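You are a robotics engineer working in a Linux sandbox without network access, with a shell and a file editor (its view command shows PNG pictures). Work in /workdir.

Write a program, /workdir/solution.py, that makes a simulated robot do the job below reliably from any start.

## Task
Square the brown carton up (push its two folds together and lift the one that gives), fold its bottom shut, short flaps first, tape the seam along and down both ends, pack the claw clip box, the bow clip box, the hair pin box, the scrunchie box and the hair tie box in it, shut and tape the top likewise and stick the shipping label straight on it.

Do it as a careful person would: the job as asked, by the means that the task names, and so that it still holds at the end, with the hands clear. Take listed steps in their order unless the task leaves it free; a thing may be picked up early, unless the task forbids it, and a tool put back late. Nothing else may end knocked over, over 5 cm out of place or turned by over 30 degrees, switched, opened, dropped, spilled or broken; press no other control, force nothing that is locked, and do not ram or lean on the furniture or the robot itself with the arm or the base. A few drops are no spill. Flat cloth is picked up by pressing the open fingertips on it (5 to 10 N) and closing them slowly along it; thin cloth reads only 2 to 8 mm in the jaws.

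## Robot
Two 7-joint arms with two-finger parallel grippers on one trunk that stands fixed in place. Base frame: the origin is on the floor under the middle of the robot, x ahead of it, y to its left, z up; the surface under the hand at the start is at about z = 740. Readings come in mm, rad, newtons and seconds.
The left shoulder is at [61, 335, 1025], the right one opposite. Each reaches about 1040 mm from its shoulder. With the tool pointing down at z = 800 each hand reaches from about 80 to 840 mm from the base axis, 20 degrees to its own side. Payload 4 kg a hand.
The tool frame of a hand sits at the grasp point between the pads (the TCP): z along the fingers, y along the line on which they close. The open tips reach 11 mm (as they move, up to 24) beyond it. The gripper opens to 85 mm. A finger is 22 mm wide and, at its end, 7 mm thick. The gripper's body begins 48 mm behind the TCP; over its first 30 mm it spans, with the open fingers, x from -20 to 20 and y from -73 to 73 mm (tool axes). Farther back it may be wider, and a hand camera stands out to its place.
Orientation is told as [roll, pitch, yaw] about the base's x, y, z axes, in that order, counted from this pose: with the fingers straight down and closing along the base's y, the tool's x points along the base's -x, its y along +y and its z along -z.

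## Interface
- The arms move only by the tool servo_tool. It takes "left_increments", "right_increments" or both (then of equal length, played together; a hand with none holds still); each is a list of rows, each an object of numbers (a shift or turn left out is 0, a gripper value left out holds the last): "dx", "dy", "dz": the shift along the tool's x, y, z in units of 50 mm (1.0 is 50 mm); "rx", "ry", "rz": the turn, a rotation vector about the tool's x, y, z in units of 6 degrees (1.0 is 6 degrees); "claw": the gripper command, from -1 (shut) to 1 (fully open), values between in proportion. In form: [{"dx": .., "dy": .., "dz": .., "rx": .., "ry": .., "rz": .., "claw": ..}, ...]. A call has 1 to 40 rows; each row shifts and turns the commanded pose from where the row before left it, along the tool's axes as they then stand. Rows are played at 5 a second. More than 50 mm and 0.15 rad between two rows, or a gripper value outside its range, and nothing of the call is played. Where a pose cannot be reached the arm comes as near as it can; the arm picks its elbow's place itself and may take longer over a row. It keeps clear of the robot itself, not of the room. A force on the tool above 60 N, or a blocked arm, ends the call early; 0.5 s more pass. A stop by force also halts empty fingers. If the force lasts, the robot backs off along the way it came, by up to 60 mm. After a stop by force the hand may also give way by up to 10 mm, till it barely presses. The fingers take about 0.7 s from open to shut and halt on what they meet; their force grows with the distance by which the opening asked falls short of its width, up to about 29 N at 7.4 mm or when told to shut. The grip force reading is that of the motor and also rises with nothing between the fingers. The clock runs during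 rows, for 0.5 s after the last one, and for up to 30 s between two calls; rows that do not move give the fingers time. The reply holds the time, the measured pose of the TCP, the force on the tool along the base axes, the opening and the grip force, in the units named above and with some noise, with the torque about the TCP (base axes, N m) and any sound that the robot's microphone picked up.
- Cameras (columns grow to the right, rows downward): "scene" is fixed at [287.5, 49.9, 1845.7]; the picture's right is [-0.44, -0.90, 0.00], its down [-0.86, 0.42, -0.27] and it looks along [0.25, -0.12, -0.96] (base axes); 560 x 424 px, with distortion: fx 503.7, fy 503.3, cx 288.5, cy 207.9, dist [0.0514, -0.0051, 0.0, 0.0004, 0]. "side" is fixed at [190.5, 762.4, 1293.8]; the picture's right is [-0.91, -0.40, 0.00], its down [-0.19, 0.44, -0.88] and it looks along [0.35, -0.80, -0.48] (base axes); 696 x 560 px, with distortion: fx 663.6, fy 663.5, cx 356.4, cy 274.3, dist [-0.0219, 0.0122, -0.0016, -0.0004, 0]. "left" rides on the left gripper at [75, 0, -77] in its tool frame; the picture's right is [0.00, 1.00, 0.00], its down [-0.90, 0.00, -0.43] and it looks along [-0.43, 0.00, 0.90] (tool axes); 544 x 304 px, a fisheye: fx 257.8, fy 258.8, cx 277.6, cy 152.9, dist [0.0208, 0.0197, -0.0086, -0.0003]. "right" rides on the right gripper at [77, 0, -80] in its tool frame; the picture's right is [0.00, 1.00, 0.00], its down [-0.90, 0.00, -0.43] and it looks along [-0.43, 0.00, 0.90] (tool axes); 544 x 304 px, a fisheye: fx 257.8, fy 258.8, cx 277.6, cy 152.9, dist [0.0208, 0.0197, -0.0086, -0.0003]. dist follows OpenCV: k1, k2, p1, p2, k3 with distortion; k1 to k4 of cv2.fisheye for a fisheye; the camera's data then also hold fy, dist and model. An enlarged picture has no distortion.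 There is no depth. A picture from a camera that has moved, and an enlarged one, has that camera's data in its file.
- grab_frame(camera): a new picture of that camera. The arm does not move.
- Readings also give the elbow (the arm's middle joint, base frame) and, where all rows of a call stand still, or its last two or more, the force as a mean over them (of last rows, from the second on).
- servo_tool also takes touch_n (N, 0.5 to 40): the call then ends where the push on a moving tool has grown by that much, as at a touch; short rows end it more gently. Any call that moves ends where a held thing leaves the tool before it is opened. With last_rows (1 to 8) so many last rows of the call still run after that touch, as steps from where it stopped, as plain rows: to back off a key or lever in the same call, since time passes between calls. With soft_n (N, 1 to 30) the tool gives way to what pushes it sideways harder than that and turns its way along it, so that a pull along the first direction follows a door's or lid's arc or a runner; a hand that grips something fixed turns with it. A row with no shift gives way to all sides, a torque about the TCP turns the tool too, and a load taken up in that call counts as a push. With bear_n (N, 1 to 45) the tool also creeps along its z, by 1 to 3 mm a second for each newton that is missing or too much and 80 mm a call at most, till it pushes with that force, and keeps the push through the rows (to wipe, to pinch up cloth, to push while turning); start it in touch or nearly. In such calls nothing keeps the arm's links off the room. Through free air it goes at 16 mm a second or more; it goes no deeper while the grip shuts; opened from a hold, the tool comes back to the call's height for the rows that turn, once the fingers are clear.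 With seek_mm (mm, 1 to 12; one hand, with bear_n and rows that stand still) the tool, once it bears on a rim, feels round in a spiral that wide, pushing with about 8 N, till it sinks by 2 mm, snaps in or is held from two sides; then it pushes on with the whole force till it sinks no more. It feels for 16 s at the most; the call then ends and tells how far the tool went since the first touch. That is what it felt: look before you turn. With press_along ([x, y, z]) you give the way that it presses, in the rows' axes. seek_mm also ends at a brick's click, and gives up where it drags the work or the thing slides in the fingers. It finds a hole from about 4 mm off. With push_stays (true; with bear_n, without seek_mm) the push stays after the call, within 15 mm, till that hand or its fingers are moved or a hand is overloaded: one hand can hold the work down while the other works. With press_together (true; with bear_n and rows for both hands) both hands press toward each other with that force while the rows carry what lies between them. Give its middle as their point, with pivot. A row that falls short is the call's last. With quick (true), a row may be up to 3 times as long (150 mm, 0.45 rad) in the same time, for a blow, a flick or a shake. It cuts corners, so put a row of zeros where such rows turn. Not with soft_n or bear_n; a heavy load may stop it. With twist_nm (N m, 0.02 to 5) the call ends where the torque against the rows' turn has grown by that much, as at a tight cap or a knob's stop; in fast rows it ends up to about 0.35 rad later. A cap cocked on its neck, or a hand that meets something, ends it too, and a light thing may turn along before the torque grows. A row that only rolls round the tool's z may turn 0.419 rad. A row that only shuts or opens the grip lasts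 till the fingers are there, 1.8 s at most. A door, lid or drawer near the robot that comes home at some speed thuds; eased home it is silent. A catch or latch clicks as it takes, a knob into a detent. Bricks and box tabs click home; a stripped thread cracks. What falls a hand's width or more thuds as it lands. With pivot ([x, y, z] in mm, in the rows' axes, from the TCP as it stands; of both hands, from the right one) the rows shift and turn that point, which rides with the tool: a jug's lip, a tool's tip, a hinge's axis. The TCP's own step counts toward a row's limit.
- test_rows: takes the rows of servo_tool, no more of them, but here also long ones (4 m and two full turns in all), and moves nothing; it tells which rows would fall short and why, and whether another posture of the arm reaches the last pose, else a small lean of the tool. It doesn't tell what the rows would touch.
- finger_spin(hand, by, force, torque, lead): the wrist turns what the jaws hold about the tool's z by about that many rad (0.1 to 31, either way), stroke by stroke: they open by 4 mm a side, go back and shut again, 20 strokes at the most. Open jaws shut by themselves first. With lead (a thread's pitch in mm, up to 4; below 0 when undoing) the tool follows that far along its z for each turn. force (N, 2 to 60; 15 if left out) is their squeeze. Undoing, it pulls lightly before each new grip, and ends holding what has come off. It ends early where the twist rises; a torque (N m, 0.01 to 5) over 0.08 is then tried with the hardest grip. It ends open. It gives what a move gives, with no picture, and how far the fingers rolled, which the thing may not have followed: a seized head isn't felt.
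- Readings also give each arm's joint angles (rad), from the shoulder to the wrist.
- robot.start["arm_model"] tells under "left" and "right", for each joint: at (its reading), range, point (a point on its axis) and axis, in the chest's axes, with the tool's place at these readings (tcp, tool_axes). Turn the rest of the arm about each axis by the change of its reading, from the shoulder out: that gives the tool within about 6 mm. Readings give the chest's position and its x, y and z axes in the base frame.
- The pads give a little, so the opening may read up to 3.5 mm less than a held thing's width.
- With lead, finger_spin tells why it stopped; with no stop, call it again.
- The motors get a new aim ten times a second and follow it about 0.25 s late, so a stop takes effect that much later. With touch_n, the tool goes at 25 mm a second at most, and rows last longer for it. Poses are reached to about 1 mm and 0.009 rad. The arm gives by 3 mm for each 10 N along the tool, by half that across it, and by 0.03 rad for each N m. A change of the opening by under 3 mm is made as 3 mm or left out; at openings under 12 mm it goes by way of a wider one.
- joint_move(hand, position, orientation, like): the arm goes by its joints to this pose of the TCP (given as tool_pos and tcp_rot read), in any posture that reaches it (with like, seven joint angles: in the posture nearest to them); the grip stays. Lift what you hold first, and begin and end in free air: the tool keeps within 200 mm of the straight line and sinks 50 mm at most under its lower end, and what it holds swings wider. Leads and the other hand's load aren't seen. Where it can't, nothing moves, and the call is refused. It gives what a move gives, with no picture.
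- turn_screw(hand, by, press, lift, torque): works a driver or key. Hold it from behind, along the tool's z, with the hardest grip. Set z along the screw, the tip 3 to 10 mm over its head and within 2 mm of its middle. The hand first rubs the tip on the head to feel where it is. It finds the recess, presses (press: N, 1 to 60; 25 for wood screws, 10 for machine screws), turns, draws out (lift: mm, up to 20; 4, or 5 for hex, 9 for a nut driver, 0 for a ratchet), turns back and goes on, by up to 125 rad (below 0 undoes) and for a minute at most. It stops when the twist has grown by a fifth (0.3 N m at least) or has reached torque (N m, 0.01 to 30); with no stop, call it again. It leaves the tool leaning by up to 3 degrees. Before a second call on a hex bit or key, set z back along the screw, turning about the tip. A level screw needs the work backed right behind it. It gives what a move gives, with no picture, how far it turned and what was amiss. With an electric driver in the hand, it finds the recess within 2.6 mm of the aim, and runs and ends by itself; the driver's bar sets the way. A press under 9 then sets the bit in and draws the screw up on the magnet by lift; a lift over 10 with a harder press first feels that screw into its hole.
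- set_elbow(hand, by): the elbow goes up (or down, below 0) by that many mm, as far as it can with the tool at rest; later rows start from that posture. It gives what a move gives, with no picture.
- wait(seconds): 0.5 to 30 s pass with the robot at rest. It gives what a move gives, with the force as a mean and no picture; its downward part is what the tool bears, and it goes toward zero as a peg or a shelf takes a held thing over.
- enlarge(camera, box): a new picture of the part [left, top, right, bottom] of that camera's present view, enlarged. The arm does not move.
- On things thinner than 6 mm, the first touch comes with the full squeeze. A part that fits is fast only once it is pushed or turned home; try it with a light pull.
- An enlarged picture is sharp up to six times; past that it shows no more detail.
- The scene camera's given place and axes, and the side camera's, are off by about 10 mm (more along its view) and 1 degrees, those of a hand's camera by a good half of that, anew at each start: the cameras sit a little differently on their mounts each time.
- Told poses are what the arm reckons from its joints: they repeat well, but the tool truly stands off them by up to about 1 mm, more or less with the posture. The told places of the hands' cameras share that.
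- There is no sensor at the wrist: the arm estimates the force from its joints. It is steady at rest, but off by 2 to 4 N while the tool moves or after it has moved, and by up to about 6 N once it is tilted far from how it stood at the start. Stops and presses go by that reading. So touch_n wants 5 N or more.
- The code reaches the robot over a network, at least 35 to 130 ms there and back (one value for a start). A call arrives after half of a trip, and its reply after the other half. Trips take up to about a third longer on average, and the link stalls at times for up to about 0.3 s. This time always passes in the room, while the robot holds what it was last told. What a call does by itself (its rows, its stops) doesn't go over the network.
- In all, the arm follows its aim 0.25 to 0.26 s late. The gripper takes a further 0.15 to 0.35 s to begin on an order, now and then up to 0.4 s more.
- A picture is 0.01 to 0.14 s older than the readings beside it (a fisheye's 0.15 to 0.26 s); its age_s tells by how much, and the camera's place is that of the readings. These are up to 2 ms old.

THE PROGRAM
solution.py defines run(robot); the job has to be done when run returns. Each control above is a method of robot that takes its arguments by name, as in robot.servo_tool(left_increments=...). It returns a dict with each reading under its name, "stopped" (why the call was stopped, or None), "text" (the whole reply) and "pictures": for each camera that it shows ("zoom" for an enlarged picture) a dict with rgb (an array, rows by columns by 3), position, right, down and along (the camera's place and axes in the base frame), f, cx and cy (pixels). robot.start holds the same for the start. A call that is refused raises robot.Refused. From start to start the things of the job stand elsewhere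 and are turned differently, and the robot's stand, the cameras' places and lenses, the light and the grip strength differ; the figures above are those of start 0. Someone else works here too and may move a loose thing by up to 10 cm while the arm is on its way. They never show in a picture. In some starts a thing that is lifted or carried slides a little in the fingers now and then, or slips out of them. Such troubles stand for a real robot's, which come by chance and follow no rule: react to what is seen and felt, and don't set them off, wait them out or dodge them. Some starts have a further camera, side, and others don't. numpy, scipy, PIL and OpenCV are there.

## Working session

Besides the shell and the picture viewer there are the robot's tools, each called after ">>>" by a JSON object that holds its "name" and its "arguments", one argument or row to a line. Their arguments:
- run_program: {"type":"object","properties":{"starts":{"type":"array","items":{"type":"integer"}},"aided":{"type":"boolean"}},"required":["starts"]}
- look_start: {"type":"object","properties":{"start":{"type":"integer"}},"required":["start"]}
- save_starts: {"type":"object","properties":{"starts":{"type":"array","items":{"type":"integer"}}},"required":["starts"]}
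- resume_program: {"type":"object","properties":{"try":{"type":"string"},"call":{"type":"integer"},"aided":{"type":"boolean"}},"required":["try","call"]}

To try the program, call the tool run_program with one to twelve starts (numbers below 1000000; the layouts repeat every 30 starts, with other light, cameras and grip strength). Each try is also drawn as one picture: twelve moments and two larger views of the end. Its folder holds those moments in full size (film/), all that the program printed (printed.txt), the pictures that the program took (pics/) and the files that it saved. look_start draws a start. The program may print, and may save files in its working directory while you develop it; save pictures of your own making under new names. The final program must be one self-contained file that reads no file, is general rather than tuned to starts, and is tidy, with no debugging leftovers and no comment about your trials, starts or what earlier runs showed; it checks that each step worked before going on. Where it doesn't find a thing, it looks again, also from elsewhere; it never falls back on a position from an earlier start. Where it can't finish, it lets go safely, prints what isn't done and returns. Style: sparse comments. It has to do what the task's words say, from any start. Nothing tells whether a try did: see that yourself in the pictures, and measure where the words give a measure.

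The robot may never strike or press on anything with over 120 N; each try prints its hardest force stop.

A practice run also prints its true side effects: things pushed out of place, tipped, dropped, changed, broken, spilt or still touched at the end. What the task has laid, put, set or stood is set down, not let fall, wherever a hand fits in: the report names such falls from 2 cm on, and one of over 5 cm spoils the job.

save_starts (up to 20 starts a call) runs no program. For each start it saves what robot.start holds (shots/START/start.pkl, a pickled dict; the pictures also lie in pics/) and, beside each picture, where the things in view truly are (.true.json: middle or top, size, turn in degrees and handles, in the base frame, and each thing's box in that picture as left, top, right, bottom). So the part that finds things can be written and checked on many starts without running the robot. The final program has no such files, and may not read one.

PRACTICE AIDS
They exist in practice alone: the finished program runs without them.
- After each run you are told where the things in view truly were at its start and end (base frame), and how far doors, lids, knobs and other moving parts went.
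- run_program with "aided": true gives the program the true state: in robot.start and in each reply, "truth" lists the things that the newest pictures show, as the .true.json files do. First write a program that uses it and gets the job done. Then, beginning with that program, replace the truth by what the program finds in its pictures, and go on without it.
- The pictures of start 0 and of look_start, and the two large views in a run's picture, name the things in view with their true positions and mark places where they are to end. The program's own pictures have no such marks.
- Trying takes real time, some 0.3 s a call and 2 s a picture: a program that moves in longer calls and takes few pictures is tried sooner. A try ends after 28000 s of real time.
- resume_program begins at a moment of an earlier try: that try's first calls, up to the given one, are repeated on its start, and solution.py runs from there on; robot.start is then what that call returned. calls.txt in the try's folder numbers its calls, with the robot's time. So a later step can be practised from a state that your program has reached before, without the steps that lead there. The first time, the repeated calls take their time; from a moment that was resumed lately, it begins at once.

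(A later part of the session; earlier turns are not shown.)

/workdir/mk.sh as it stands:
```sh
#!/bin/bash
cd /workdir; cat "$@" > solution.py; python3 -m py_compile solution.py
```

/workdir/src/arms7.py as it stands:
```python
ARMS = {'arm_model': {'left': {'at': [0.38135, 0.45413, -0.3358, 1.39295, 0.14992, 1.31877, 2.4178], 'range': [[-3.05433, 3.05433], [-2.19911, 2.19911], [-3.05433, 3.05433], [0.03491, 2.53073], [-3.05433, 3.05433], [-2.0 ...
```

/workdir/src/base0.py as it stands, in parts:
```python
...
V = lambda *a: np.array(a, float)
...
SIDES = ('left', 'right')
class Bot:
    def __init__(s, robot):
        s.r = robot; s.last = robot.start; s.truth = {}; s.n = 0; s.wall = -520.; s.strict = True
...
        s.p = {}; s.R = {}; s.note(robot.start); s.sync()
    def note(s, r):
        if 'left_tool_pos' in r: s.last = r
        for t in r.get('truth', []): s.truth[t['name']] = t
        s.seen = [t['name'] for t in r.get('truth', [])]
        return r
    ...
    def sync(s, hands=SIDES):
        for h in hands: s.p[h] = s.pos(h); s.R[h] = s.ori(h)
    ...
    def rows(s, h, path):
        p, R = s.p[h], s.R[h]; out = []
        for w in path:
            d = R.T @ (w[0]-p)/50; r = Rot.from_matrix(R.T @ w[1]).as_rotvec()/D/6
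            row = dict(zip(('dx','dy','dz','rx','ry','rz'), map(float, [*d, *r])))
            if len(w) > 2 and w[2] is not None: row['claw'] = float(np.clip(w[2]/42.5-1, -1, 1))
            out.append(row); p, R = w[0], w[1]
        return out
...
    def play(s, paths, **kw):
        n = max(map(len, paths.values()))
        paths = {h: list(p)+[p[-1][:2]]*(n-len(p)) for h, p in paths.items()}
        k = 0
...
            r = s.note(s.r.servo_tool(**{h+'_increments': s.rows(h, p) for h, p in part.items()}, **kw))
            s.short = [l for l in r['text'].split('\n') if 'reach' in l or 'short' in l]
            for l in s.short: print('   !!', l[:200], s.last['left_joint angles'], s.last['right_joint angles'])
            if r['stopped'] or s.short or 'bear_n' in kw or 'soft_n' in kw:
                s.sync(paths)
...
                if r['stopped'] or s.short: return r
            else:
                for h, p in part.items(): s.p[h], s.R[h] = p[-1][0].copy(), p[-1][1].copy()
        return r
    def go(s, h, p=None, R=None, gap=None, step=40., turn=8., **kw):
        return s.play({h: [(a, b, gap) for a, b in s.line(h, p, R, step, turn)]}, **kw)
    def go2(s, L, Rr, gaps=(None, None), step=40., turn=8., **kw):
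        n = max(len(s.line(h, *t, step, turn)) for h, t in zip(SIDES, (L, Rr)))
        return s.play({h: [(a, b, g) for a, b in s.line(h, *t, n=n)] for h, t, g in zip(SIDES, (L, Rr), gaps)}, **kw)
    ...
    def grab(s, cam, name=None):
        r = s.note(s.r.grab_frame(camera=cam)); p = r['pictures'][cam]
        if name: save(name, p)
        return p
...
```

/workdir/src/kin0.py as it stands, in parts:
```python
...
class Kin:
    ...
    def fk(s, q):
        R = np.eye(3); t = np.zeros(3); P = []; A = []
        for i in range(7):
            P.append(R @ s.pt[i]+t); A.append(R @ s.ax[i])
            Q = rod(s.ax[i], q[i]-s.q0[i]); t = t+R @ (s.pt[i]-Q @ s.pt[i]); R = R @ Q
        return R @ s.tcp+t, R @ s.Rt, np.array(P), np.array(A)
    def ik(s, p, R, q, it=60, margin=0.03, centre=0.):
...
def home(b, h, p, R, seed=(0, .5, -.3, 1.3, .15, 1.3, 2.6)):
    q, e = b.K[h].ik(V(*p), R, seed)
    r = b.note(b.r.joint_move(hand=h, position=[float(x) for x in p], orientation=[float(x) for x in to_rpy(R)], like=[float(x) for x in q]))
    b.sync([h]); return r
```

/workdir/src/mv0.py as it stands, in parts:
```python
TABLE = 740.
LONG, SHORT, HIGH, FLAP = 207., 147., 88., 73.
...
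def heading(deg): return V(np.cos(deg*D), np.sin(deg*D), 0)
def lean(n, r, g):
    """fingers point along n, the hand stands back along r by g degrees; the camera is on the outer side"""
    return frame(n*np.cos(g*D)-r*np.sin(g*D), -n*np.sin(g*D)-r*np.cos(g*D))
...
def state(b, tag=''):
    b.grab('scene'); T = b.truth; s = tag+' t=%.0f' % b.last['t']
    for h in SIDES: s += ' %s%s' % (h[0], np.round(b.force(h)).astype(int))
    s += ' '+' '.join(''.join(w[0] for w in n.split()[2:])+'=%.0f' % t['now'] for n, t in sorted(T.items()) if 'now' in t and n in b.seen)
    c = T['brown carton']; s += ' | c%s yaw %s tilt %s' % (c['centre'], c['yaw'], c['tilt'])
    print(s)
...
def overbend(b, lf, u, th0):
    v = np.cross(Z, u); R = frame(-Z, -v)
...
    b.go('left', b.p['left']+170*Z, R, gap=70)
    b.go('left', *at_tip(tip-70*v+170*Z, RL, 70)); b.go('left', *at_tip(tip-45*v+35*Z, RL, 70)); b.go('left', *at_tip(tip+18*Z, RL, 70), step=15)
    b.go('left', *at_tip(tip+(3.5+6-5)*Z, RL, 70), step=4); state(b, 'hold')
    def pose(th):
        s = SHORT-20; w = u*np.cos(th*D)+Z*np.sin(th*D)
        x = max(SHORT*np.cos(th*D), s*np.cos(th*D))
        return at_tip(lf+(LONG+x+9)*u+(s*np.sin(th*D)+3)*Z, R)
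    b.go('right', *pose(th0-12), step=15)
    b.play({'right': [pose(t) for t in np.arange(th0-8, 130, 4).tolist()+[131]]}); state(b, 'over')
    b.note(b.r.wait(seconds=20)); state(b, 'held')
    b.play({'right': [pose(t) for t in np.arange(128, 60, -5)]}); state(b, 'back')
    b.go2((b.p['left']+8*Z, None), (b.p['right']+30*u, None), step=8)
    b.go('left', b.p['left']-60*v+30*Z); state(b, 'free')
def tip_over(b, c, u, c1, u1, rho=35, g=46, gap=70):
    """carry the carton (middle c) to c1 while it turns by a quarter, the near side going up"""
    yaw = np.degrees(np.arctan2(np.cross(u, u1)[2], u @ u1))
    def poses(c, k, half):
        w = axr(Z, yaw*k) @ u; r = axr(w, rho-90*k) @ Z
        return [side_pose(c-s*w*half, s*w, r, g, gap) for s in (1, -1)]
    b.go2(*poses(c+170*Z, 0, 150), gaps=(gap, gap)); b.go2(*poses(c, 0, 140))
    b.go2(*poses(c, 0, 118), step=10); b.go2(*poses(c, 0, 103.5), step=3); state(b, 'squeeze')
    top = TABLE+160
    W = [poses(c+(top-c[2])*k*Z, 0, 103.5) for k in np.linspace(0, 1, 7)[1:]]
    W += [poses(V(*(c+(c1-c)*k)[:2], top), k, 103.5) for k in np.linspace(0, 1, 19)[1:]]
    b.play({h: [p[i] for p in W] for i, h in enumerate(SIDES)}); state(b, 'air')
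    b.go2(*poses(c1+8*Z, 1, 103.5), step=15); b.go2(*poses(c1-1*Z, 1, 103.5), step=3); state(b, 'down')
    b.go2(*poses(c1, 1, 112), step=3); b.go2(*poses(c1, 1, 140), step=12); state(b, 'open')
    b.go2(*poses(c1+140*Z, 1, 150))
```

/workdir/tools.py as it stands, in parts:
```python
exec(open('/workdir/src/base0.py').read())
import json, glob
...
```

>>> {"name": "resume_program", "arguments": {
  "try": "015_start7",
  "call": 16,
  "aided": true
}}

```text
start 7: the program ran to its end; ended at 154 s after 59 calls; force stops 0; side effects: none; picture: runs/016_start7/film.png
truly, at the start (base frame, mm): brown carton middle [469.0, 49.0, 742.0], turned -96.0 degrees; claw clip box middle [562.0, -418.0, 761.0], turned -171.0 degrees; brown carton inside top [430.0, 54.0, 818.0], turned -96.0 degrees; bow clip box middle [464.0, -428.0, 757.0], turned -176.0 degrees; hair pin box middle [557.0, -350.0, 754.0], turned -175.0 degrees; scrunchie box middle [446.0, -326.0, 761.0], turned -169.0 degrees; hair tie box middle [548.0, -287.0, 758.0], turned -172.0 degrees; shipping label middle [531.0, 478.0, 815.0], turned -97.0 degrees; white order tray middle [506.0, -358.0, 747.0], turned -173.0 degrees; brown carton left wall middle [472.0, 79.0, 748.0], turned to 2.0 degrees (shut 90.0, open 0.0); brown carton left bottom flap middle [393.0, 88.0, 748.0], turned to 0.0 degrees (shut 90.0, open 0.0); brown carton front bottom flap middle [386.0, 59.0, 742.0], turned to 0.0 degrees (shut 90.0, open 0.0); brown carton left top flap middle [552.0, 70.0, 748.0], turned to 0.0 degrees (shut 90.0, open 0.0); brown carton front top flap middle [552.0, 40.0, 742.0], turned to 0.0 degrees (shut 90.0, open 0.0); brown carton back wall middle [452.0, -100.0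, 751.0], turned to 178.0 degrees (shut 90.0, open 0.0); brown carton back bottom flap middle [369.0, -90.0, 751.0], turned to 0.0 degrees (shut 90.0, open 0.0)
truly, at the end (base frame, mm): brown carton middle [476.0, 58.0, 742.0], turned -94.0 degrees; claw clip box middle [562.0, -418.0, 761.0], turned -171.0 degrees; brown carton inside top [437.0, 61.0, 819.0], turned -94.0 degrees; bow clip box middle [464.0, -428.0, 757.0], turned -176.0 degrees; hair pin box middle [557.0, -350.0, 754.0], turned -175.0 degrees; scrunchie box middle [446.0, -326.0, 761.0], turned -169.0 degrees; hair tie box middle [548.0, -287.0, 758.0], turned -172.0 degrees; shipping label middle [531.0, 478.0, 815.0], turned -97.0 degrees; brown carton front bottom flap middle [393.0, 64.0, 742.0], turned to -0.0 degrees (shut 90.0, open 0.0); brown carton right wall middle [469.0, -51.0, 819.0], turned to 88.1 degrees (shut 90.0, open 0.0); brown carton back bottom flap middle [392.0, 59.0, 896.0], turned to -0.3 degrees (shut 90.0, open 0.0); brown carton right bottom flap middle [389.0, -47.0, 818.0], turned to -1.3 degrees (shut 90.0, open 0.0); brown carton right top flap middle [548.0, -57.0, 818.0], turned to 0.2 degrees (shut 90.0, open 0.0); brown carton left bottom flap middle [404.0, 168.0, 819.0], turned to -1.2 degrees (shut 90.0, open 0.0); brown carton back wall middle [476.0, 53.0, 895.0], turned to 91.9 degrees (shut 90.0, open 0.0); brown carton left wall middle [484.0, 162.0, 819.0], turned to 88.1 degrees (shut 90.0, open 0.0)
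truly, parts that move: brown carton left wall turns from 90 (shut) to 0 (open) degrees: 2 at the start, 2 to 98.8 on the way, 88.1 at the end; brown carton left bottom flap turns from 90 (shut) to 0 (open) degrees: 0 at the start, -1.2 to 0 on the way, -1.2 at the end; brown carton front bottom flap turns from 90 (shut) to 0 (open) degrees: 0 at the start, -3.1 to 0 on the way, -0 at the end; brown carton left top flap turns from 90 (shut) to 0 (open) degrees: 0 at the start, 0 to 0 on the way, 0 at the end; brown carton front top flap turns from 90 (shut) to 0 (open) degrees: 0 at the start, 0 to 1.4 on the way, 1.3 at the end; brown carton back wall turns from 90 (shut) to 0 (open) degrees: 178 at the start, 47.7 to 178 on the way, 91.9 at the end; brown carton back bottom flap turns from 90 (shut) to 0 (open) degrees: 0 at the start, -5.1 to 5.5 on the way, -0.3 at the end; brown carton right top flap turns from 90 (shut) to 0 (open) degrees: -0 at the start, -0 to 0.2 on the way, 0.2 at the end
94.0 tilt 0
held t=56 l[ 0  3 11] r[ 0 -4  3] bbf=5 btf=0 bw=51 fbf=-0 ftf=0 rbf=-1 rtf=0 rw=129 | c[476.0, 58.0, 742.0] yaw -94.0 tilt 0
back t=60 l[ 0  3 11] r[-1  0  2] bbf=6 bw=106 fbf=-0 lbf=-1 lw=74 rbf=-1 rtf=0 rw=74 | c[476.0, 58.0, 742.0] yaw -94.0 tilt 0
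free t=62 l[-1 -2  1] r[-1  0  0] bbf=6 bw=107 fbf=-0 lbf=-1 lw=73 rbf=-1 rtf=0 rw=73 | c[476.0, 58.0, 742.0] yaw -94.0 tilt 0
rest t=73 l[-2 -1  1] r[-1  0  0] bbf=6 bw=107 fbf=-0 lbf=-1 lw=73 rbf=-1 rtf=0 rw=73 | c[476.0, 58.0, 742.0] yaw -94.0 tilt 0
[219.2, 124.0, 1354.9] [252.9, -298.2, 1398.1]
hold t=82 l[-3  0 11] r[0 0 1] bbf=6 bw=107 fbf=-0 lbf=-1 lw=73 rbf=-1 rtf=0 rw=73 | c[476.0, 58.0, 742.0] yaw -94.0 tilt 0
over t=87 l[-5  2 10] r[ 2 -6  4] bbf=-4 btf=0 bw=48 fbf=-3 ftf=1 rbf=-1 rtf=0 rw=132 | c[476.0, 58.0, 743.0] yaw -94.0 tilt 1
held t=88 l[-5  2 10] r[ 2 -5  4] bbf=-5 btf=0 bw=48 fbf=-3 ftf=1 rbf=-1 rtf=0 rw=132 | c[476.0, 58.0, 743.0] yaw -94.0 tilt 1
back t=92 l[-5  0 11] r[-1  1  1] bbf=1 bw=98 fbf=-0 lbf=-1 lw=82 rbf=-1 rtf=0 rw=82 | c[476.0, 58.0, 742.0] yaw -94.0 tilt 0
free t=94 l[ 1 -1  0] r[0 0 0] bbf=1 bw=98 fbf=-0 lbf=-1 lw=82 rbf=-1 rtf=0 rw=82 | c[476.0, 58.0, 742.0] yaw -94.0 tilt 0
rest t=105 l[ 1 -2  1] r[0 0 0] bbf=1 bw=98 fbf=-0 lbf=-1 lw=82 rbf=-1 rtf=0 rw=82 | c[476.0, 58.0, 742.0] yaw -94.0 tilt 0
[239.0, 131.9, 1350.0] [267.0, -294.9, 1388.8]
hold t=114 l[-2 -1  9] r[0 0 0] bbf=1 bw=98 fbf=-0 lbf=-1 lw=82 rbf=-1 rtf=0 rw=82 | c[476.0, 58.0, 742.0] yaw -94.0 tilt 0
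over t=119 l[-3  0  9] r[ 0 -5  3] bbf=-5 btf=0 bw=48 fbf=-3 ftf=1 rbf=-1 rtf=0 rw=132 | c[476.0, 58.0, 743.0] yaw -94.0 tilt 1
held t=135 l[-4  0  8] r[ 0 -5  3] bbf=-5 btf=0 bw=48 fbf=-3 ftf=1 rbf=-1 rtf=0 rw=132 | c[476.0, 58.0, 743.0] yaw -94.0 tilt 1
back t=138 l[-3  0  9] r[0 0 1] bbf=-0 bw=92 fbf=-0 lbf=-1 lw=88 rbf=-1 rtf=0 rw=88 | c[476.0, 58.0, 742.0] yaw -94.0 tilt 0
free t=141 l[-1 -3  2] r[ 0 -1 -1] bbf=-0 bw=92 fbf=-0 lbf=-1 lw=88 rbf=-1 rtf=0 rw=88 | c[476.0, 58.0, 742.0] yaw -94.0 tilt 0
rest t=151 l[-1 -2  2] r[ 0 -1 -1] bbf=-0 bw=92 fbf=-0 lbf=-1 lw=88 rbf=-1 rtf=0 rw=88 | c[476.0, 58.0, 742.0] yaw -94.0 tilt 0
[261.8, 138.9, 1341.1] [268.0, -295.0, 1389.2]
153.1 [190.0, 119.9, 1365.1] [1.04, 0.632, -0.305, 2.471, 1.794, 0.726, 0.171] [-0.2  1.4  1.4] chest axes: [[1.0, 0.0, -0.0001], [0.0, 1.0, 0.0], [0.0001, 0.0, 1.0]]
153.9 [268.0, -295.0, 1389.2] [0.194, 0.529, -0.326, 1.77, 0.211, 0.878, 2.457] [ 0.4 -0.3 -0.3] chest axes: [[1.0, 0.0, 0.0], [0.0, 1.0, 0.0], [0.0, 0.0, 1.0]]
```

```bash
cd /workdir
python3 - <<'E'
s=open('src/base0.py').read()
old=s[s.index("    def play(s, paths, **kw):"):s.index("    def go(s, h,")]
new='''    def q(s, h): return V(*s.last[h+'_joint angles'])
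    def safe_rows(s, path):
        q = s.q('right'); K = s.K['right']
        for k, w in enumerate(path):
            q, _ = K.ik(w[0], w[1], q, it=4)
            if K.fk(q)[2][3, 1] < s.wall+75: return k
        return len(path)
    def play(s, paths, **kw):
        n = max(map(len, paths.values()))
        paths = {h: list(p)+[p[-1][:2]]*(n-len(p)) for h, p in paths.items()}
        k = 0
        while k < n:
            m = min(40, n-k)
            if 'right' in paths and s.safe_rows(paths['right'][k:k+m]) < m:
                s.note(s.r.set_elbow(hand='right', by=300))
                m = max(s.safe_rows(paths['right'][k:k+m]), min(m, 3))
            part = {h: p[k:k+m] for h, p in paths.items()}; k += m
            r = s.note(s.r.servo_tool(**{h+'_increments': s.rows(h, p) for h, p in part.items()}, **kw))
            s.short = [l for l in r['text'].split('\\n') if 'reach' in l or 'short' in l]
            for l in s.short: print('   !!', l[:200], s.last['left_joint angles'], s.last['right_joint angles'])
            if r['stopped'] or s.short or 'bear_n' in kw or 'soft_n' in kw:
                s.sync(paths)
                if r['stopped']: print('   stopped:', r['stopped'][:95], s.last['right_elbow'])
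                if (r['stopped'] or s.short) and 'touch_n' not in kw and s.strict: raise SystemExit
                if r['stopped'] or s.short: return r
            else:
                for h, p in part.items(): s.p[h], s.R[h] = p[-1][0].copy(), p[-1][1].copy()
        return r
'''
s=s.replace(old,new).replace("s.truth = {}; s.n = 0","s.truth = {}; s.n = 0; s.wall = -520.; s.strict = True\n        s.K = {h: Kin(robot.start if 'arm_model' in robot.start else ARMS, h) for h in SIDES}")
open('src/base0.py','w').write(s)
s=open('src/mv0.py').read()
s=s.replace("c, 0, 99)","c, 0, 103.5)").replace(", 0, 99)",", 0, 103.5)").replace("k, 99)","k, 103.5)").replace("1, 99)","1, 103.5)").replace("1, 108)","1, 112)").replace("0, 115)","0, 118)").replace("rho=40, g=52","rho=35, g=46")
s=s.replace("RL = lean(v, Z, 57); tip = lf+105*u-(HIGH/2+FLAP-12)*v","RL = lean(v, Z, 52); tip = lf+105*u-(HIGH/2+FLAP-10)*v").replace("seconds=HOLD","seconds=20")
open('src/mv0.py','w').write(s)
import pickle
st=pickle.load(open('shots/7/start.pkl','rb'))
open('src/arms7.py','w').write('ARMS = %r\n'%{k:st[k] for k in ('arm_model','chest position','chest axes')})
print(st['arm_model']['left'])
E
tail -3 runs/016_start7/calls.txt
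cat > exp/e6c.py <<'E'
def run(robot):
    b = Bot(robot); b.grab('scene'); print('arm_model' in robot.start)
    t = b.truth['brown carton']; c = V(*t['centre'][:2], TABLE); u = heading(t['yaw']); th = b.truth['brown carton left wall']['now']
    b.go2((b.p['left']+200*Z, None), (b.p['right']+120*Z, None))
    c = c+u*SHORT/2*np.cos(th*D)+Z*78
    tip_over(b, c, u, V(480, 20, TABLE+FLAP+HIGH/2+3), -Y)
    state(b, 'end'); b.grab('scene', 'sc'); b.grab('side', 'si'); b.grab('left', 'l'); b.grab('right', 'r')
    for n in b.truth:
        if 'carton' in n: print(n[13:], *[b.truth[n].get(k, '') for k in ('centre', 'top', 'pivot', 'now', 'foot_top_z')])
E
./mk.sh src/base0.py src/arms7.py src/kin0.py src/mv0.py exp/e6c.py
```

```text
{'at': [0.38135, 0.45413, -0.3358, 1.39295, 0.14992, 1.31877, 2.4178], 'range': [[-3.05433, 3.05433], [-2.19911, 2.19911], [-3.05433, 3.05433], [0.03491, 2.53073], [-3.05433, 3.05433], [-2.04204, 2.04204], [-3.05433, 3.05433]], 'point': [[60.0, 330.0, -128.4], [62.0, 335.0, 0.0], [150.0, 306.6, 189.1], [231.7, 267.3, 379.0], [379.1, 128.9, 328.1], [456.0, 60.9, 301.7], [455.9, 60.7, 134.3]], 'axis': [[0.0, 0.0, -1.0], [0.3722, 0.9282, 0.0], [0.4072, -0.1633, 0.8986], [0.6263, 0.7661, -0.1446], [0.7263, -0.6407, -0.2488], [0.6616, 0.7499, 0.0001], [0.0005, -0.0002, -1.0]], 'slides': [False, False, False, False, False, False, False], 'tcp': [456.0, 60.7, -7.8], 'tool_axes': [[-1.0, -0.0008, -0.0005], [-0.0008, 1.0, -0.0002], [0.0005, -0.0002, -1.0]]}
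73 151.5 s grab_frame
74 153.1 s set_elbow
75 153.9 s set_elbow
```

>>> {"name": "resume_program", "arguments": {
  "try": "016_start7",
  "call": 75,
  "aided": true
}}

```text
start 7: the program ran to its end; ended at 167 s after 5 calls; force stops 0; side effects: none; picture: runs/017_start7/film.png
truly, at the start (base frame, mm): brown carton middle [469.0, 49.0, 742.0], turned -96.0 degrees; claw clip box middle [562.0, -418.0, 761.0], turned -171.0 degrees; brown carton inside top [430.0, 54.0, 818.0], turned -96.0 degrees; bow clip box middle [464.0, -428.0, 757.0], turned -176.0 degrees; hair pin box middle [557.0, -350.0, 754.0], turned -175.0 degrees; scrunchie box middle [446.0, -326.0, 761.0], turned -169.0 degrees; hair tie box middle [548.0, -287.0, 758.0], turned -172.0 degrees; shipping label middle [531.0, 478.0, 815.0], turned -97.0 degrees; white order tray middle [506.0, -358.0, 747.0], turned -173.0 degrees; brown carton left wall middle [472.0, 79.0, 748.0], turned to 2.0 degrees (shut 90.0, open 0.0); brown carton left bottom flap middle [393.0, 88.0, 748.0], turned to 0.0 degrees (shut 90.0, open 0.0); brown carton front bottom flap middle [386.0, 59.0, 742.0], turned to 0.0 degrees (shut 90.0, open 0.0); brown carton left top flap middle [552.0, 70.0, 748.0], turned to 0.0 degrees (shut 90.0, open 0.0); brown carton front top flap middle [552.0, 40.0, 742.0], turned to 0.0 degrees (shut 90.0, open 0.0); brown carton back wall middle [452.0, -100.0, 751.0], turned to 178.0 degrees (shut 90.0, open 0.0); brown carton back bottom flap middle [369.0, -90.0, 751.0], turned to 0.0 degrees (shut 90.0, open 0.0)
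truly, at the end (base frame, mm): brown carton middle [476.0, 58.0, 742.0], turned -94.0 degrees; claw clip box middle [562.0, -418.0, 761.0], turned -171.0 degrees; brown carton inside top [437.0, 61.0, 819.0], turned -94.0 degrees; bow clip box middle [464.0, -428.0, 757.0], turned -176.0 degrees; hair pin box middle [557.0, -350.0, 754.0], turned -175.0 degrees; scrunchie box middle [446.0, -326.0, 761.0], turned -169.0 degrees; hair tie box middle [548.0, -287.0, 758.0], turned -172.0 degrees; shipping label middle [531.0, 478.0, 815.0], turned -97.0 degrees; brown carton back wall middle [476.0, 53.0, 895.0], turned to 91.9 degrees (shut 90.0, open 0.0); brown carton back bottom flap middle [392.0, 59.0, 896.0], turned to -0.3 degrees (shut 90.0, open 0.0); brown carton left wall middle [484.0, 162.0, 819.0], turned to 88.1 degrees (shut 90.0, open 0.0); brown carton left bottom flap middle [404.0, 168.0, 819.0], turned to -1.2 degrees (shut 90.0, open 0.0); brown carton right wall middle [469.0, -51.0, 819.0], turned to 88.1 degrees (shut 90.0, open 0.0); brown carton right bottom flap middle [389.0, -47.0, 818.0], turned to -1.3 degrees (shut 90.0, open 0.0); brown carton back top flap middle [560.0, 47.0, 895.0], turned to 0.0 degrees (shut 90.0, open 0.0); brown carton right top flap middle [548.0, -57.0, 818.0], turned to 0.2 degrees (shut 90.0, open 0.0)
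truly, parts that move: brown carton left wall turns from 90 (shut) to 0 (open) degrees: 2 at the start, 2 to 88.1 on the way, 88.1 at the end; brown carton left bottom flap turns from 90 (shut) to 0 (open) degrees: 0 at the start, -1.2 to 0 on the way, -1.2 at the end; brown carton front bottom flap turns from 90 (shut) to 0 (open) degrees: 0 at the start, -3.1 to 0 on the way, -0 at the end; brown carton left top flap turns from 90 (shut) to 0 (open) degrees: 0 at the start, 0 to 0 on the way, 0 at the end; brown carton front top flap turns from 90 (shut) to 0 (open) degrees: 0 at the start, 0 to 1.4 on the way, 1.3 at the end; brown carton back wall turns from 90 (shut) to 0 (open) degrees: 178 at the start, 47.7 to 178 on the way, 91.9 at the end; brown carton back bottom flap turns from 90 (shut) to 0 (open) degrees: 0 at the start, -5.1 to 5.5 on the way, -0.3 at the end; brown carton right wall turns from 90 (shut) to 0 (open) degrees: 37.5 at the start, 36.9 to 132.3 on the way, 88.1 at the end
True
   stopped: stopped in row 2 (right hand): the arm was blocked (upper arm on something outside); the comman [171.0, -480.1, 1402.1]
```

```bash
cd /workdir && cat > src/core.py <<'E'
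import cv2
import numpy as np
from scipy.optimize import least_squares
from scipy.spatial.transform import Rotation

DEG = np.pi/180
X, Y, Z = np.eye(3)
DOWN = np.diag([-1., 1., -1.])
HANDS = ('left', 'right')
TABLE = 740.


class Failed(Exception):
    pass


def V(*a):
    return np.array(a, float)


def norm(v):
    return np.linalg.norm(v, axis=-1)


def unit(v):
    return v/norm(v)[..., None]


def level(v):
    return unit(V(v[0], v[1], 0))


def heading(deg):
    return V(np.cos(deg*DEG), np.sin(deg*DEG), 0)


def bearing(v):
    return np.arctan2(v[1], v[0])/DEG


def wrap(deg, period=360):
    return (deg+period/2) % period-period/2


def at_height(p, z):
    return V(p[0], p[1], z)


def turn(axis, deg):
    return Rotation.from_rotvec(unit(axis)*deg*DEG).as_matrix()


def rotvec(R):
    return Rotation.from_matrix(R).as_rotvec()


def frame(z, x):
    z = unit(z)
    x = unit(x-z*(z @ x))
    return np.column_stack([x, np.cross(z, x), z])


def tip_reach(gap):
    return 24.3-57*(1-np.sqrt(1-(gap/114-.103)**2))


def at_tip(tip, R, gap=0.):
    return tip-R[:, 2]*tip_reach(gap), R


def shift(pose, d):
    return pose[0]+d, pose[1]


def steps_between(a, b, step, angle):
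    return max(1, int(np.ceil(max(norm(b[0]-a[0])/step, norm(rotvec(a[1].T @ b[1]))/DEG/angle)-1e-6)))


def line(a, b, n):
    w = rotvec(a[1].T @ b[1])
    return [(a[0]+(b[0]-a[0])*k/n, a[1] @ Rotation.from_rotvec(w*k/n).as_matrix()) for k in range(1, n+1)]


def dense(start, ways, step=40., angle=8.):
    """Fills in rows between the given poses, equally many for each hand."""
    out = {h: [] for h in ways}
    for k in range(max(map(len, ways.values()))):
        ends = {h: (out[h][-1] if out[h] else start[h], w[min(k, len(w)-1)]) for h, w in ways.items()}
        n = max(steps_between(*e, step, angle) for e in ends.values())
        for h, e in ends.items():
            out[h] += line(*e, n)
    return out


class Arm:
    """Kinematics for many postures at once."""
    RADII = V(58, 60, 52, 52, 58, 50, 48, 52, 20, 24)

    def __init__(self, start, hand):
        m = start['arm_model'][hand]
        origin, axes = V(*start['chest position']), np.array(start['chest axes']).T
        self.zero = V(*m['at'])
        self.low, self.high = np.array(m['range']).T
        self.points = np.array(m['point']) @ axes.T+origin
        self.axes = unit(np.array(m['axis'])) @ axes.T
        self.tcp, self.tool = axes @ m['tcp']+origin, axes @ np.array(m['tool_axes']).T
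        self.cross = np.array([np.cross(a, np.eye(3)).T for a in self.axes])

    def forward(self, Q):
        d = (Q-self.zero)[:, :, None, None]
        turns = np.eye(3)+np.sin(d)*self.cross+(1-np.cos(d))*(self.cross @ self.cross)
        R, t = np.tile(np.eye(3), (len(Q), 1, 1)), np.zeros((len(Q), 3))
        P, A = [], []
        for i in range(7):
            P.append(R @ self.points[i]+t)
            A.append(R @ self.axes[i])
            R = R @ turns[:, i]
            t = P[-1]-R @ self.points[i]
        return R @ self.tcp+t, R @ self.tool, np.stack(P, 1), np.stack(A, 1)

    def solve(self, Q, pose, rounds):
        """Moves the joints as little as possible, as the arm's own control does."""
        for k in range(rounds+1):
            p, R, P, A = self.forward(Q)
            e = np.c_[(pose[0]-p)/300, rotvec(pose[1] @ R.transpose(0, 2, 1))]
            if k == rounds:
                return Q, norm(e)
            Jt = np.concatenate([np.cross(A, p[:, None]-P)/300, A], 2)
            dq = (Jt @ np.linalg.solve(Jt.transpose(0, 2, 1) @ Jt+1e-3*np.eye(6), e[..., None]))[..., 0]
            dq *= np.minimum(1, .4/(np.abs(dq).max(1, keepdims=True)+1e-9))
            Q = np.clip(Q+dq, self.low, self.high)

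    def balls(self, Q):
        p, R, P, _ = self.forward(Q)
        shoulder, elbow, wrist, flange = P[:, 1], P[:, 3], P[:, 5], P[:, 6]
        return np.stack([.4*shoulder+.6*elbow, elbow, (2*elbow+wrist)/3, (elbow+2*wrist)/3, wrist, (wrist+flange)/2,
                         flange, p-R[:, :, 2]*75, p, p+R @ V(76, 0, -85)], 1)


class Room:
    """What the links must keep clear of: the wall on the right and upright boxes."""

    def __init__(self):
        self.wall = -500.
        self.boxes = {}

    def put(self, name, middle, yaw, size):
        self.boxes[name] = at_height(middle, TABLE), turn(Z, yaw), V(size[0]/2, size[1]/2, size[2])

    def distance(self, P, skip=()):
        d = np.minimum(P[..., 1]-self.wall, P[..., 2]-TABLE)
        for name, (c, R, half) in self.boxes.items():
            if name not in skip:
                o = np.abs((P-c) @ R)-half
                d = np.minimum(d, norm(np.maximum(o, 0))+np.minimum(o.max(-1), 0))
        return d


class Bot:
    def __init__(self, robot):
        self.robot, self.last = robot, robot.start
        self.arm = {h: Arm(robot.start, h) for h in HANDS}
        self.room = Room()
        self.random = np.random.default_rng(0)
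        self.aim = {h: self.pose(h) for h in HANDS}

    def call(self, name, **args):
        reply = getattr(self.robot, name)(**args)
        if 'left_tool_pos' in reply:
            self.last = reply
        return reply

    def pose(self, h):
        return V(*self.last[h+'_tool_pos']), Rotation.from_euler('xyz', self.last[h+'_tcp_rot']).as_matrix() @ DOWN

    def joints(self, h):
        return V(*self.last[h+'_joint angles'])

    def force(self, h):
        return V(*self.last[h+'_wrist_force'])

    def gap(self, h):
        return self.last[h+'_finger_gap']

    def wait(self, seconds):
        self.call('wait', seconds=seconds)

    def rows(self, h, path, gap):
        rows, (p, R) = [], self.aim[h]
        for q, S in path:
            values = np.r_[R.T @ (q-p)/50, rotvec(R.T @ S)/DEG/6]
            rows.append(dict(zip(('dx', 'dy', 'dz', 'rx', 'ry', 'rz'), values.tolist())))
            p, R = q, S
        if gap is not None:
            rows[0]['claw'] = float(np.clip(gap/42.5-1, -1, 1))
        return rows

    def rows_off_wall(self, path):
        arm, Q = self.arm['right'], self.joints('right')[None]
        for k, pose in enumerate(path):
            Q, _ = arm.solve(Q, pose, 2)
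            if arm.balls(Q)[0, 1, 1] < self.room.wall+68:
                return k
        return len(path)

    def play(self, paths, gaps, **options):
        """Plays the rows; tells whether an expected touch ended them."""
        done, total = 0, len(next(iter(paths.values())))
        while done < total:
            n = min(40, total-done)
            if 'right' in paths and self.rows_off_wall(paths['right'][done:done+n]) < n:
                self.call('set_elbow', hand='right', by=300)
                n = max(self.rows_off_wall(paths['right'][done:done+n]), min(n, 3))
            part = {h: p[done:done+n] for h, p in paths.items()}
            reply = self.call('servo_tool', **{h+'_increments': self.rows(h, p, gaps.get(h)) for h, p in part.items()}, **options)
            done += n
            short = [l for l in reply['text'].split('\n') if 'out of reach' in l]
            trouble = reply['stopped'] or (short and short[0])
            for h, p in part.items():
                self.aim[h] = self.pose(h) if trouble else p[-1]
            if trouble:
                if 'as much as was asked' in trouble:
                    return True
                raise Failed(trouble)
        return False

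    def go(self, h, *poses, step=40., angle=8., gap=None, **options):
        return self.play(dense(self.aim, {h: poses}, step, angle), {h: gap}, **options)

    def both(self, *pairs, step=40., angle=8., gaps=(None, None), **options):
        ways = {h: [p[i] for p in pairs] for i, h in enumerate(HANDS)}
        return self.play(dense(self.aim, ways, step, angle), dict(zip(HANDS, gaps)), **options)

    def nudge(self, h, d, **options):
        return self.go(h, shift(self.aim[h], d), **options)

    def grip(self, h, gap, rows=5):
        self.play({h: [self.aim[h]]*rows}, {h: gap})

    def clearance(self, h, Q, other, count):
        arm = self.arm[h]
        B, r = arm.balls(Q)[:, :count], Arm.RADII[:count]
        free = (self.room.distance(B)-r).min(1)
        apart = (norm(B[:, :, None]-other)-r[:, None]-Arm.RADII).min((1, 2))
        base = (norm(B[:, 3:]-V(*arm.points[0][:2], 0)-Z*np.clip(B[:, 3:, 2:], 0, 1025))-r[3:]-55).min(1)
        return np.minimum.reduce([free, apart, base])

    def follow(self, h, Q, path, other, count=7):
        """Where each posture ends on this path, and its least margin on the way."""
        arm, margin = self.arm[h], np.full(len(Q), 1e3)
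        for pose in path:
            Q, miss = arm.solve(Q, pose, 3)
            joint = np.minimum(Q-arm.low, arm.high-Q).min(1)*250
            margin = np.minimum.reduce([margin, joint, self.clearance(h, Q, other, count), 100-miss*2e4])
        return Q, margin

    def postures(self, h, poses, other, tries=96):
        arm = self.arm[h]
        seeds = self.random.uniform((-1.6, 0, -1.8, .6, -2.6, -1.8, -2.8), (1.6, 1.9, 1.8, 2.4, 2.6, 1.8, 2.8), (tries, 7))
        seeds[0] = self.joints(h)
        Q, miss = arm.solve(seeds, poses[0], 25)
        Q = Q[miss < 2e-3]
        if not len(Q):
            return Q, np.zeros(0)
        return Q, self.follow(h, Q, dense({h: poses[0]}, {h: poses}, 50, 10)[h], other)[1]

    def other_arm(self, h):
        o = HANDS[h == 'left']
        return self.arm[o].balls(self.joints(o)[None])[0]

    def stage(self, h, poses, gap=None, alone=False):
        """Goes to the first pose, in a posture that is good for all of them."""
        other = self.other_arm(h)
        later = other+1e4*Z if alone else other
        rest = dense({h: poses[0]}, {h: poses}, 50, 10)[h]
        here = self.joints(h)
        q, straight = self.follow(h, here[None], dense(self.aim, {h: poses[:1]})[h], other, 10)
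        straight = min(straight[0]+15, self.follow(h, q, rest, later)[1][0])
        if straight < 35:
            Q, margin = self.postures(h, poses, later)
            for k in np.linspace(.1, .9, 9) if len(Q) else ():
                margin = np.minimum(margin, self.clearance(h, here+(Q-here)*k, other, 10)+15)
            score = np.minimum(margin, 60)-3*np.abs(Q-here).max(1)
            for i in np.argsort(-score)[:6]:
                if margin[i] < straight+8:
                    break
                try:
                    self.jump(h, poses[0], Q[i])
                    straight = margin[i]
                    break
                except self.robot.Refused:
                    continue
        self.go(h, poses[0], gap=gap)
        return straight

    def jump(self, h, pose, like):
        angles = Rotation.from_matrix(pose[1] @ DOWN.T).as_euler('xyz')
        reply = self.call('joint_move', hand=h, position=pose[0].tolist(), orientation=angles.tolist(), like=like.tolist())
        self.aim[h] = self.pose(h)
        if reply['stopped']:
            raise Failed(reply['stopped'])
E
cat > src/dev.py <<'E'

import pickle, time
np.set_printoptions(precision=1, suppress=True, linewidth=200)
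TRUTH = {}; SEEN = []
_call = Bot.call
def _dev_call(self, name, **a):
    r = _call(self, name, **a)
    for t in r.get('truth', []): TRUTH[t['name']] = t
    SEEN[:] = [t['name'] for t in r.get('truth', [])]
    if name in ('joint_move', 'set_elbow'): print('   ', name, a['hand'], 't=%.0f' % r['t'], np.round(r[a['hand']+'_joint angles'], 2).tolist())
    if r.get('stopped'): print('    STOP', r['stopped'][:90])
    return r
Bot.call = _dev_call
_stage = Bot.stage
def _dev_stage(self, h, poses, *a, **k):
    m = _stage(self, h, poses, *a, **k)
    if m < 30: print('    stage', h, 'margin %.0f' % m, np.round(self.joints(h), 2).tolist())
    return m
Bot.stage = _dev_stage
def save(name, p):
    cv2.imwrite(name+'.png', p['rgb'][:, :, ::-1]); pickle.dump(p, open(name+'.pkl', 'wb'))
def snap(b, cam, name):
    p = b.call('grab_frame', camera=cam)['pictures'][cam]; save(name, p); return p
def zoom_at(b, cam, P, rad, name):
    c = b.call('grab_frame', camera=cam)['pictures'][cam]; uv = project(c, P); r = rad/norm(P-c['position'])*c['f']; H, W = c['rgb'].shape[:2]
    box = [max(0, uv[0]-r), max(0, uv[1]-r*H/W), min(W, uv[0]+r), min(H, uv[1]+r*H/W)]
    try: save(name, b.call('enlarge', camera=cam, box=[int(v) for v in box])['pictures']['zoom'])
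    except b.robot.Refused: save(name, c)
def state(b, tag='', look=True):
    if look: b.call('grab_frame', camera='scene')
    s = tag+' t=%.0f' % b.last['t']
    for h in HANDS: s += ' %s%s' % (h[0], str(np.round(b.force(h)).astype(int).tolist()).replace(' ', ''))
    s += ' '+' '.join(''.join(w[0] for w in n.split()[2:])+'=%.0f' % t['now'] for n, t in sorted(TRUTH.items()) if 'now' in t and n in SEEN and abs(t['now']) > .9)
    if 'brown carton' in SEEN:
        c = TRUTH['brown carton']; s += ' | c%s y%.0f t%.0f' % (str([int(v) for v in c['centre']]).replace(' ', ''), c['yaw'], c['tilt'])
    print(s)
E
cat > src/cam.py <<'E'


def project(c, P):
    d = np.asarray(P, float)-c['position']
    x, y, z = d @ c['right'], d @ c['down'], d @ c['along']
    k = c.get('dist')
    if c.get('model') == 'fisheye':
        r = np.hypot(x, y)+1e-9
        t = np.arctan2(r, z)
        m = t*(1+k[0]*t**2+k[1]*t**4+k[2]*t**6+k[3]*t**8)/r
        x, y = x*m, y*m
    else:
        x, y = x/z, y/z
        if k is not None:
            r2 = x*x+y*y
            m = 1+k[0]*r2+k[1]*r2**2+k[4]*r2**3
            x, y = x*m+2*k[2]*x*y+k[3]*(r2+2*x*x), y*m+k[2]*(r2+2*y*y)+2*k[3]*x*y
    return np.stack([c['f']*x+c['cx'], c.get('fy', c['f'])*y+c['cy']], -1)


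def rays(c, uv):
    uv = np.asarray(uv, float)
    K = np.array([[c['f'], 0, c['cx']], [0, c.get('fy', c['f']), c['cy']], [0, 0, 1]])
    undistort = cv2.fisheye.undistortPoints if c.get('model') == 'fisheye' else cv2.undistortPoints
    n = undistort(uv.reshape(-1, 1, 2), K, np.asarray(c.get('dist', np.zeros(5)), float)).reshape(-1, 2)
    return unit(n[:, :1]*c['right']+n[:, 1:]*c['down']+c['along']).reshape(uv.shape[:-1]+(3,))


def on_plane(c, uv, z):
    d = rays(c, uv)
    return c['position']+d*((z-c['position'][2])/d[..., 2])[..., None]


def viewpoint(target, along, distance, up):
    """The tool pose whose camera looks at the target, with up at the picture's top."""
    R = frame(along, up) @ turn(Y, 25.5)
    return target-unit(along)*distance-R @ V(76, 0, -78), R
E
cat > src/mv1.py <<'E'

LONG, SHORT, HIGH, FLAP = 213.5, 153.5, 91., 73.
def lean(n, r, g):
    """Fingers toward n, the hand standing back along r by g degrees, its camera on the outer side."""
    return frame(n*np.cos(g*DEG)-r*np.sin(g*DEG), -n*np.sin(g*DEG)-r*np.cos(g*DEG))
def side_pose(point, n, r, g, gap):
    R = lean(n, r, g); return point-R[:, 2]*tip_reach(gap)+R[:, 0]*10, R
def tip_over(b, c, u, c1, u1, rho=35, g=46, gap=70, roll=90):
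    yaw = wrap(bearing(u1)-bearing(u)); hold = LONG/2+1.75-5
    def poses(c, k, half):
        w = turn(Z, yaw*k) @ u; r = turn(w, rho-roll*k) @ Z
        return [side_pose(c-s*w*half, s*w, r, g, gap) for s in (1, -1)]
    top = TABLE+160
    A = [poses(at_height(c, TABLE+260), 0, 150), poses(c, 0, 140)]
    W = [poses(at_height(c+(c1-c)*k, top), k, hold) for k in np.linspace(0, 1, 19)]
    E = [poses(c1, 1, 140), poses(at_height(c1, TABLE+260), 1, 150)]
    for i, h in enumerate(HANDS): b.stage(h, [p[i] for p in A+W+E], gap, alone=True)
    b.both(A[1]); b.both(poses(c, 0, 118), step=10); b.both(poses(c, 0, hold), step=3); state(b, 'squeeze')
    b.both(*W, step=15); state(b, 'air')
    b.both(poses(c1+8*Z, 1, hold), step=15); b.both(poses(c1-1*Z, 1, hold), step=3); state(b, 'down')
    b.both(poses(c1, 1, 112), step=3); b.both(E[0], step=12); state(b, 'open')
    b.both(E[1])
def room7(b):
    b.room.wall = -535
    b.room.put('feeder', V(550, 474, 0), -97, (100, 190, 106)); b.room.put('gun', V(525, 298, 0), -5, (307, 125, 58))
    b.room.put('tray', V(506, -358, 0), -173, (215, 205, 38))
    l = TRUTH.get('carton leaflet', {'centre': (790, 60, 0), 'yaw': -90}); print(l)
    b.room.put('leaflet', V(*l['centre']), l['yaw'], (420, 193, 265))
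E
cat > exp/e7.py <<'E'
def run(robot):
    b = Bot(robot); state(b); room7(b)
    t = TRUTH['brown carton']; c = at_height(t['centre'], TABLE); u = heading(t['yaw']); th = TRUTH['brown carton left wall']['now']
    b.both((shift(b.aim['left'], 200*Z), shift(b.aim['right'], 120*Z)))
    c = c+u*SHORT/2*np.cos(th*DEG)+Z*78
    b.room.put('carton', c, t['yaw'], (220, 240, 160))
    tip_over(b, c, u, V(480, 20, TABLE+FLAP+HIGH/2+1), -Y)
    state(b, 'end'); [snap(b, k, k) for k in ('scene', 'side', 'left', 'right')]
    for n in TRUTH:
        if 'carton' in n: print(n[13:], *[TRUTH[n].get(k, '') for k in ('centre', 'top', 'pivot', 'now', 'foot_top_z')])
E
python3 -c "
import pickle
v=pickle.load(open('runs/012_start7/views.pkl','rb'));print(v['truth']['carton leaflet'])"
./mk.sh src/core.py src/cam.py src/dev.py src/mv1.py exp/e7.py
```

```text
{'name': 'carton leaflet', 'centre': [799.0, 125.0, 873.0], 'size': [420.0, 193.0, 265.0], 'yaw': -91.0, 'tilt': 0, 'foot_top_z': [740.0, 1005.0]}
```

>>> {"name": "resume_program", "arguments": {
  "try": "016_start7",
  "call": 75,
  "aided": true
}}

```text
start 7: the program crashed; ended at 188 s after 16 calls; force stops 0; side effects: none; picture: runs/018_start7/film.png
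truly, at the start (base frame, mm): brown carton middle [469.0, 49.0, 742.0], turned -96.0 degrees; claw clip box middle [562.0, -418.0, 761.0], turned -171.0 degrees; brown carton inside top [430.0, 54.0, 818.0], turned -96.0 degrees; bow clip box middle [464.0, -428.0, 757.0], turned -176.0 degrees; hair pin box middle [557.0, -350.0, 754.0], turned -175.0 degrees; scrunchie box middle [446.0, -326.0, 761.0], turned -169.0 degrees; hair tie box middle [548.0, -287.0, 758.0], turned -172.0 degrees; shipping label middle [531.0, 478.0, 815.0], turned -97.0 degrees; white order tray middle [506.0, -358.0, 747.0], turned -173.0 degrees; brown carton left wall middle [472.0, 79.0, 748.0], turned to 2.0 degrees (shut 90.0, open 0.0); brown carton left bottom flap middle [393.0, 88.0, 748.0], turned to 0.0 degrees (shut 90.0, open 0.0); brown carton front bottom flap middle [386.0, 59.0, 742.0], turned to 0.0 degrees (shut 90.0, open 0.0); brown carton left top flap middle [552.0, 70.0, 748.0], turned to 0.0 degrees (shut 90.0, open 0.0); brown carton front top flap middle [552.0, 40.0, 742.0], turned to 0.0 degrees (shut 90.0, open 0.0); brown carton back wall middle [452.0, -100.0, 751.0], turned to 178.0 degrees (shut 90.0, open 0.0); brown carton back bottom flap middle [369.0, -90.0, 751.0], turned to 0.0 degrees (shut 90.0, open 0.0)
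truly, at the end (base frame, mm): brown carton middle [404.0, 21.0, 861.0], turned -90.0 degrees; claw clip box middle [562.0, -418.0, 761.0], turned -171.0 degrees; brown carton inside top [481.0, 21.0, 901.0], turned -90.0 degrees; bow clip box middle [464.0, -428.0, 757.0], turned -176.0 degrees; hair pin box middle [557.0, -350.0, 754.0], turned -175.0 degrees; scrunchie box middle [446.0, -326.0, 761.0], turned -169.0 degrees; hair tie box middle [548.0, -287.0, 758.0], turned -172.0 degrees; shipping label middle [531.0, 478.0, 815.0], turned -97.0 degrees; brown carton left wall middle [480.0, 128.0, 861.0], turned to 89.6 degrees (shut 90.0, open 0.0); brown carton right wall middle [481.0, -86.0, 861.0], turned to 89.6 degrees (shut 90.0, open 0.0); brown carton right bottom flap middle [481.0, -87.0, 941.0], turned to -1.3 degrees (shut 90.0, open 0.0); brown carton left bottom flap middle [480.0, 128.0, 941.0], turned to -1.2 degrees (shut 90.0, open 0.0); brown carton left top flap middle [480.0, 128.0, 782.0], turned to -0.0 degrees (shut 90.0, open 0.0); brown carton right top flap middle [481.0, -86.0, 782.0], turned to 0.1 degrees (shut 90.0, open 0.0); brown carton back wall middle [557.0, 21.0, 861.0], turned to 90.4 degrees (shut 90.0, open 0.0); brown carton back bottom flap middle [558.0, 21.0, 945.0], turned to -0.3 degrees (shut 90.0, open 0.0)
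truly, parts that move: brown carton left wall turns from 90 (shut) to 0 (open) degrees: 2 at the start, 2 to 90 on the way, 89.6 at the end; brown carton left bottom flap turns from 90 (shut) to 0 (open) degrees: 0 at the start, -1.2 to 0 on the way, -1.2 at the end; brown carton front bottom flap turns from 90 (shut) to 0 (open) degrees: 0 at the start, 0 to 0 on the way, -0 at the end; brown carton left top flap turns from 90 (shut) to 0 (open) degrees: 0 at the start, 0 to 0 on the way, -0 at the end; brown carton front top flap turns from 90 (shut) to 0 (open) degrees: 0 at the start, 0 to 0 on the way, 0 at the end; brown carton back wall turns from 90 (shut) to 0 (open) degrees: 178 at the start, 90.1 to 178 on the way, 90.4 at the end; brown carton back bottom flap turns from 90 (shut) to 0 (open) degrees: 0 at the start, -0.3 to 0 on the way, -0.3 at the end; brown carton right wall turns from 90 (shut) to 0 (open) degrees: 88.1 at the start, 88.1 to 89.9 on the way, 89.6 at the end
 t=154 l[-2,-1,-1] r[0,-2,0] bw=92 lbf=-1 lw=88 rbf=-1 rw=88 | c[476,58,742] y-94 t0
{'centre': (790, 60, 0), 'yaw': -90}
    joint_move left t=162 [-0.86, 0.39, -0.64, 2.1, -1.04, 0.83, -0.18]
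    joint_move right t=172 [-0.32, 0.2, -0.42, 2.32, -1.63, 0.61, -0.03]
    stage right margin 16 [-0.32, 0.2, -0.42, 2.32, -1.64, 0.61, -0.02]
squeeze t=178 l[2,9,0] r[-1,-11,2] bw=90 lbf=-1 lw=90 rbf=-1 rw=90 | c[477,56,742] y-94 t0
air t=184 l[0,11,1] r[4,-12,-2] bw=91 lbf=-1 lw=89 rbf=-1 rw=89 | c[405,20,899] y-90 t91
down t=187 l[0,11,4] r[5,-12,4] bw=90 lbf=-1 lw=90 rbf=-1 rw=90 | c[405,21,861] y-90 t90
    STOP stopped in row 3 (right hand): the held thing left the tool; the commanded pose is now the
Traceback (most recent call last):
  File "solution.py", line 409, in run
    tip_over(b, c, u, V(480, 20, TABLE+FLAP+HIGH/2+1), -Y)
    ~~~~~~~~^^^^^^^^^^^^^^^^^^^^^^^^^^^^^^^^^^^^^^^^^^^^^^
  File "solution.py", line 395, in tip_over
    b.both(poses(c1, 1, 112), step=3); b.both(E[0], step=12); state(b, 'open')
    ~~~~~~^^^^^^^^^^^^^^^^^^^^^^^^^^^
  File "solution.py", line 232, in both
    return self.play(dense(self.aim, ways, step, angle), dict(zip(HANDS, gaps)), **options)
           ~~~~~~~~~^^^^^^^^^^^^^^^^^^^^^^^^^^^^^^^^^^^^^^^^^^^^^^^^^^^^^^^^^^^^^^^^^^^^^^^
  File "solution.py", line 224, in play
    raise Failed(trouble)
<run_path>.Failed: stopped in row 3 (right hand): the held thing left the tool; the commanded pose is now the measured one
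```

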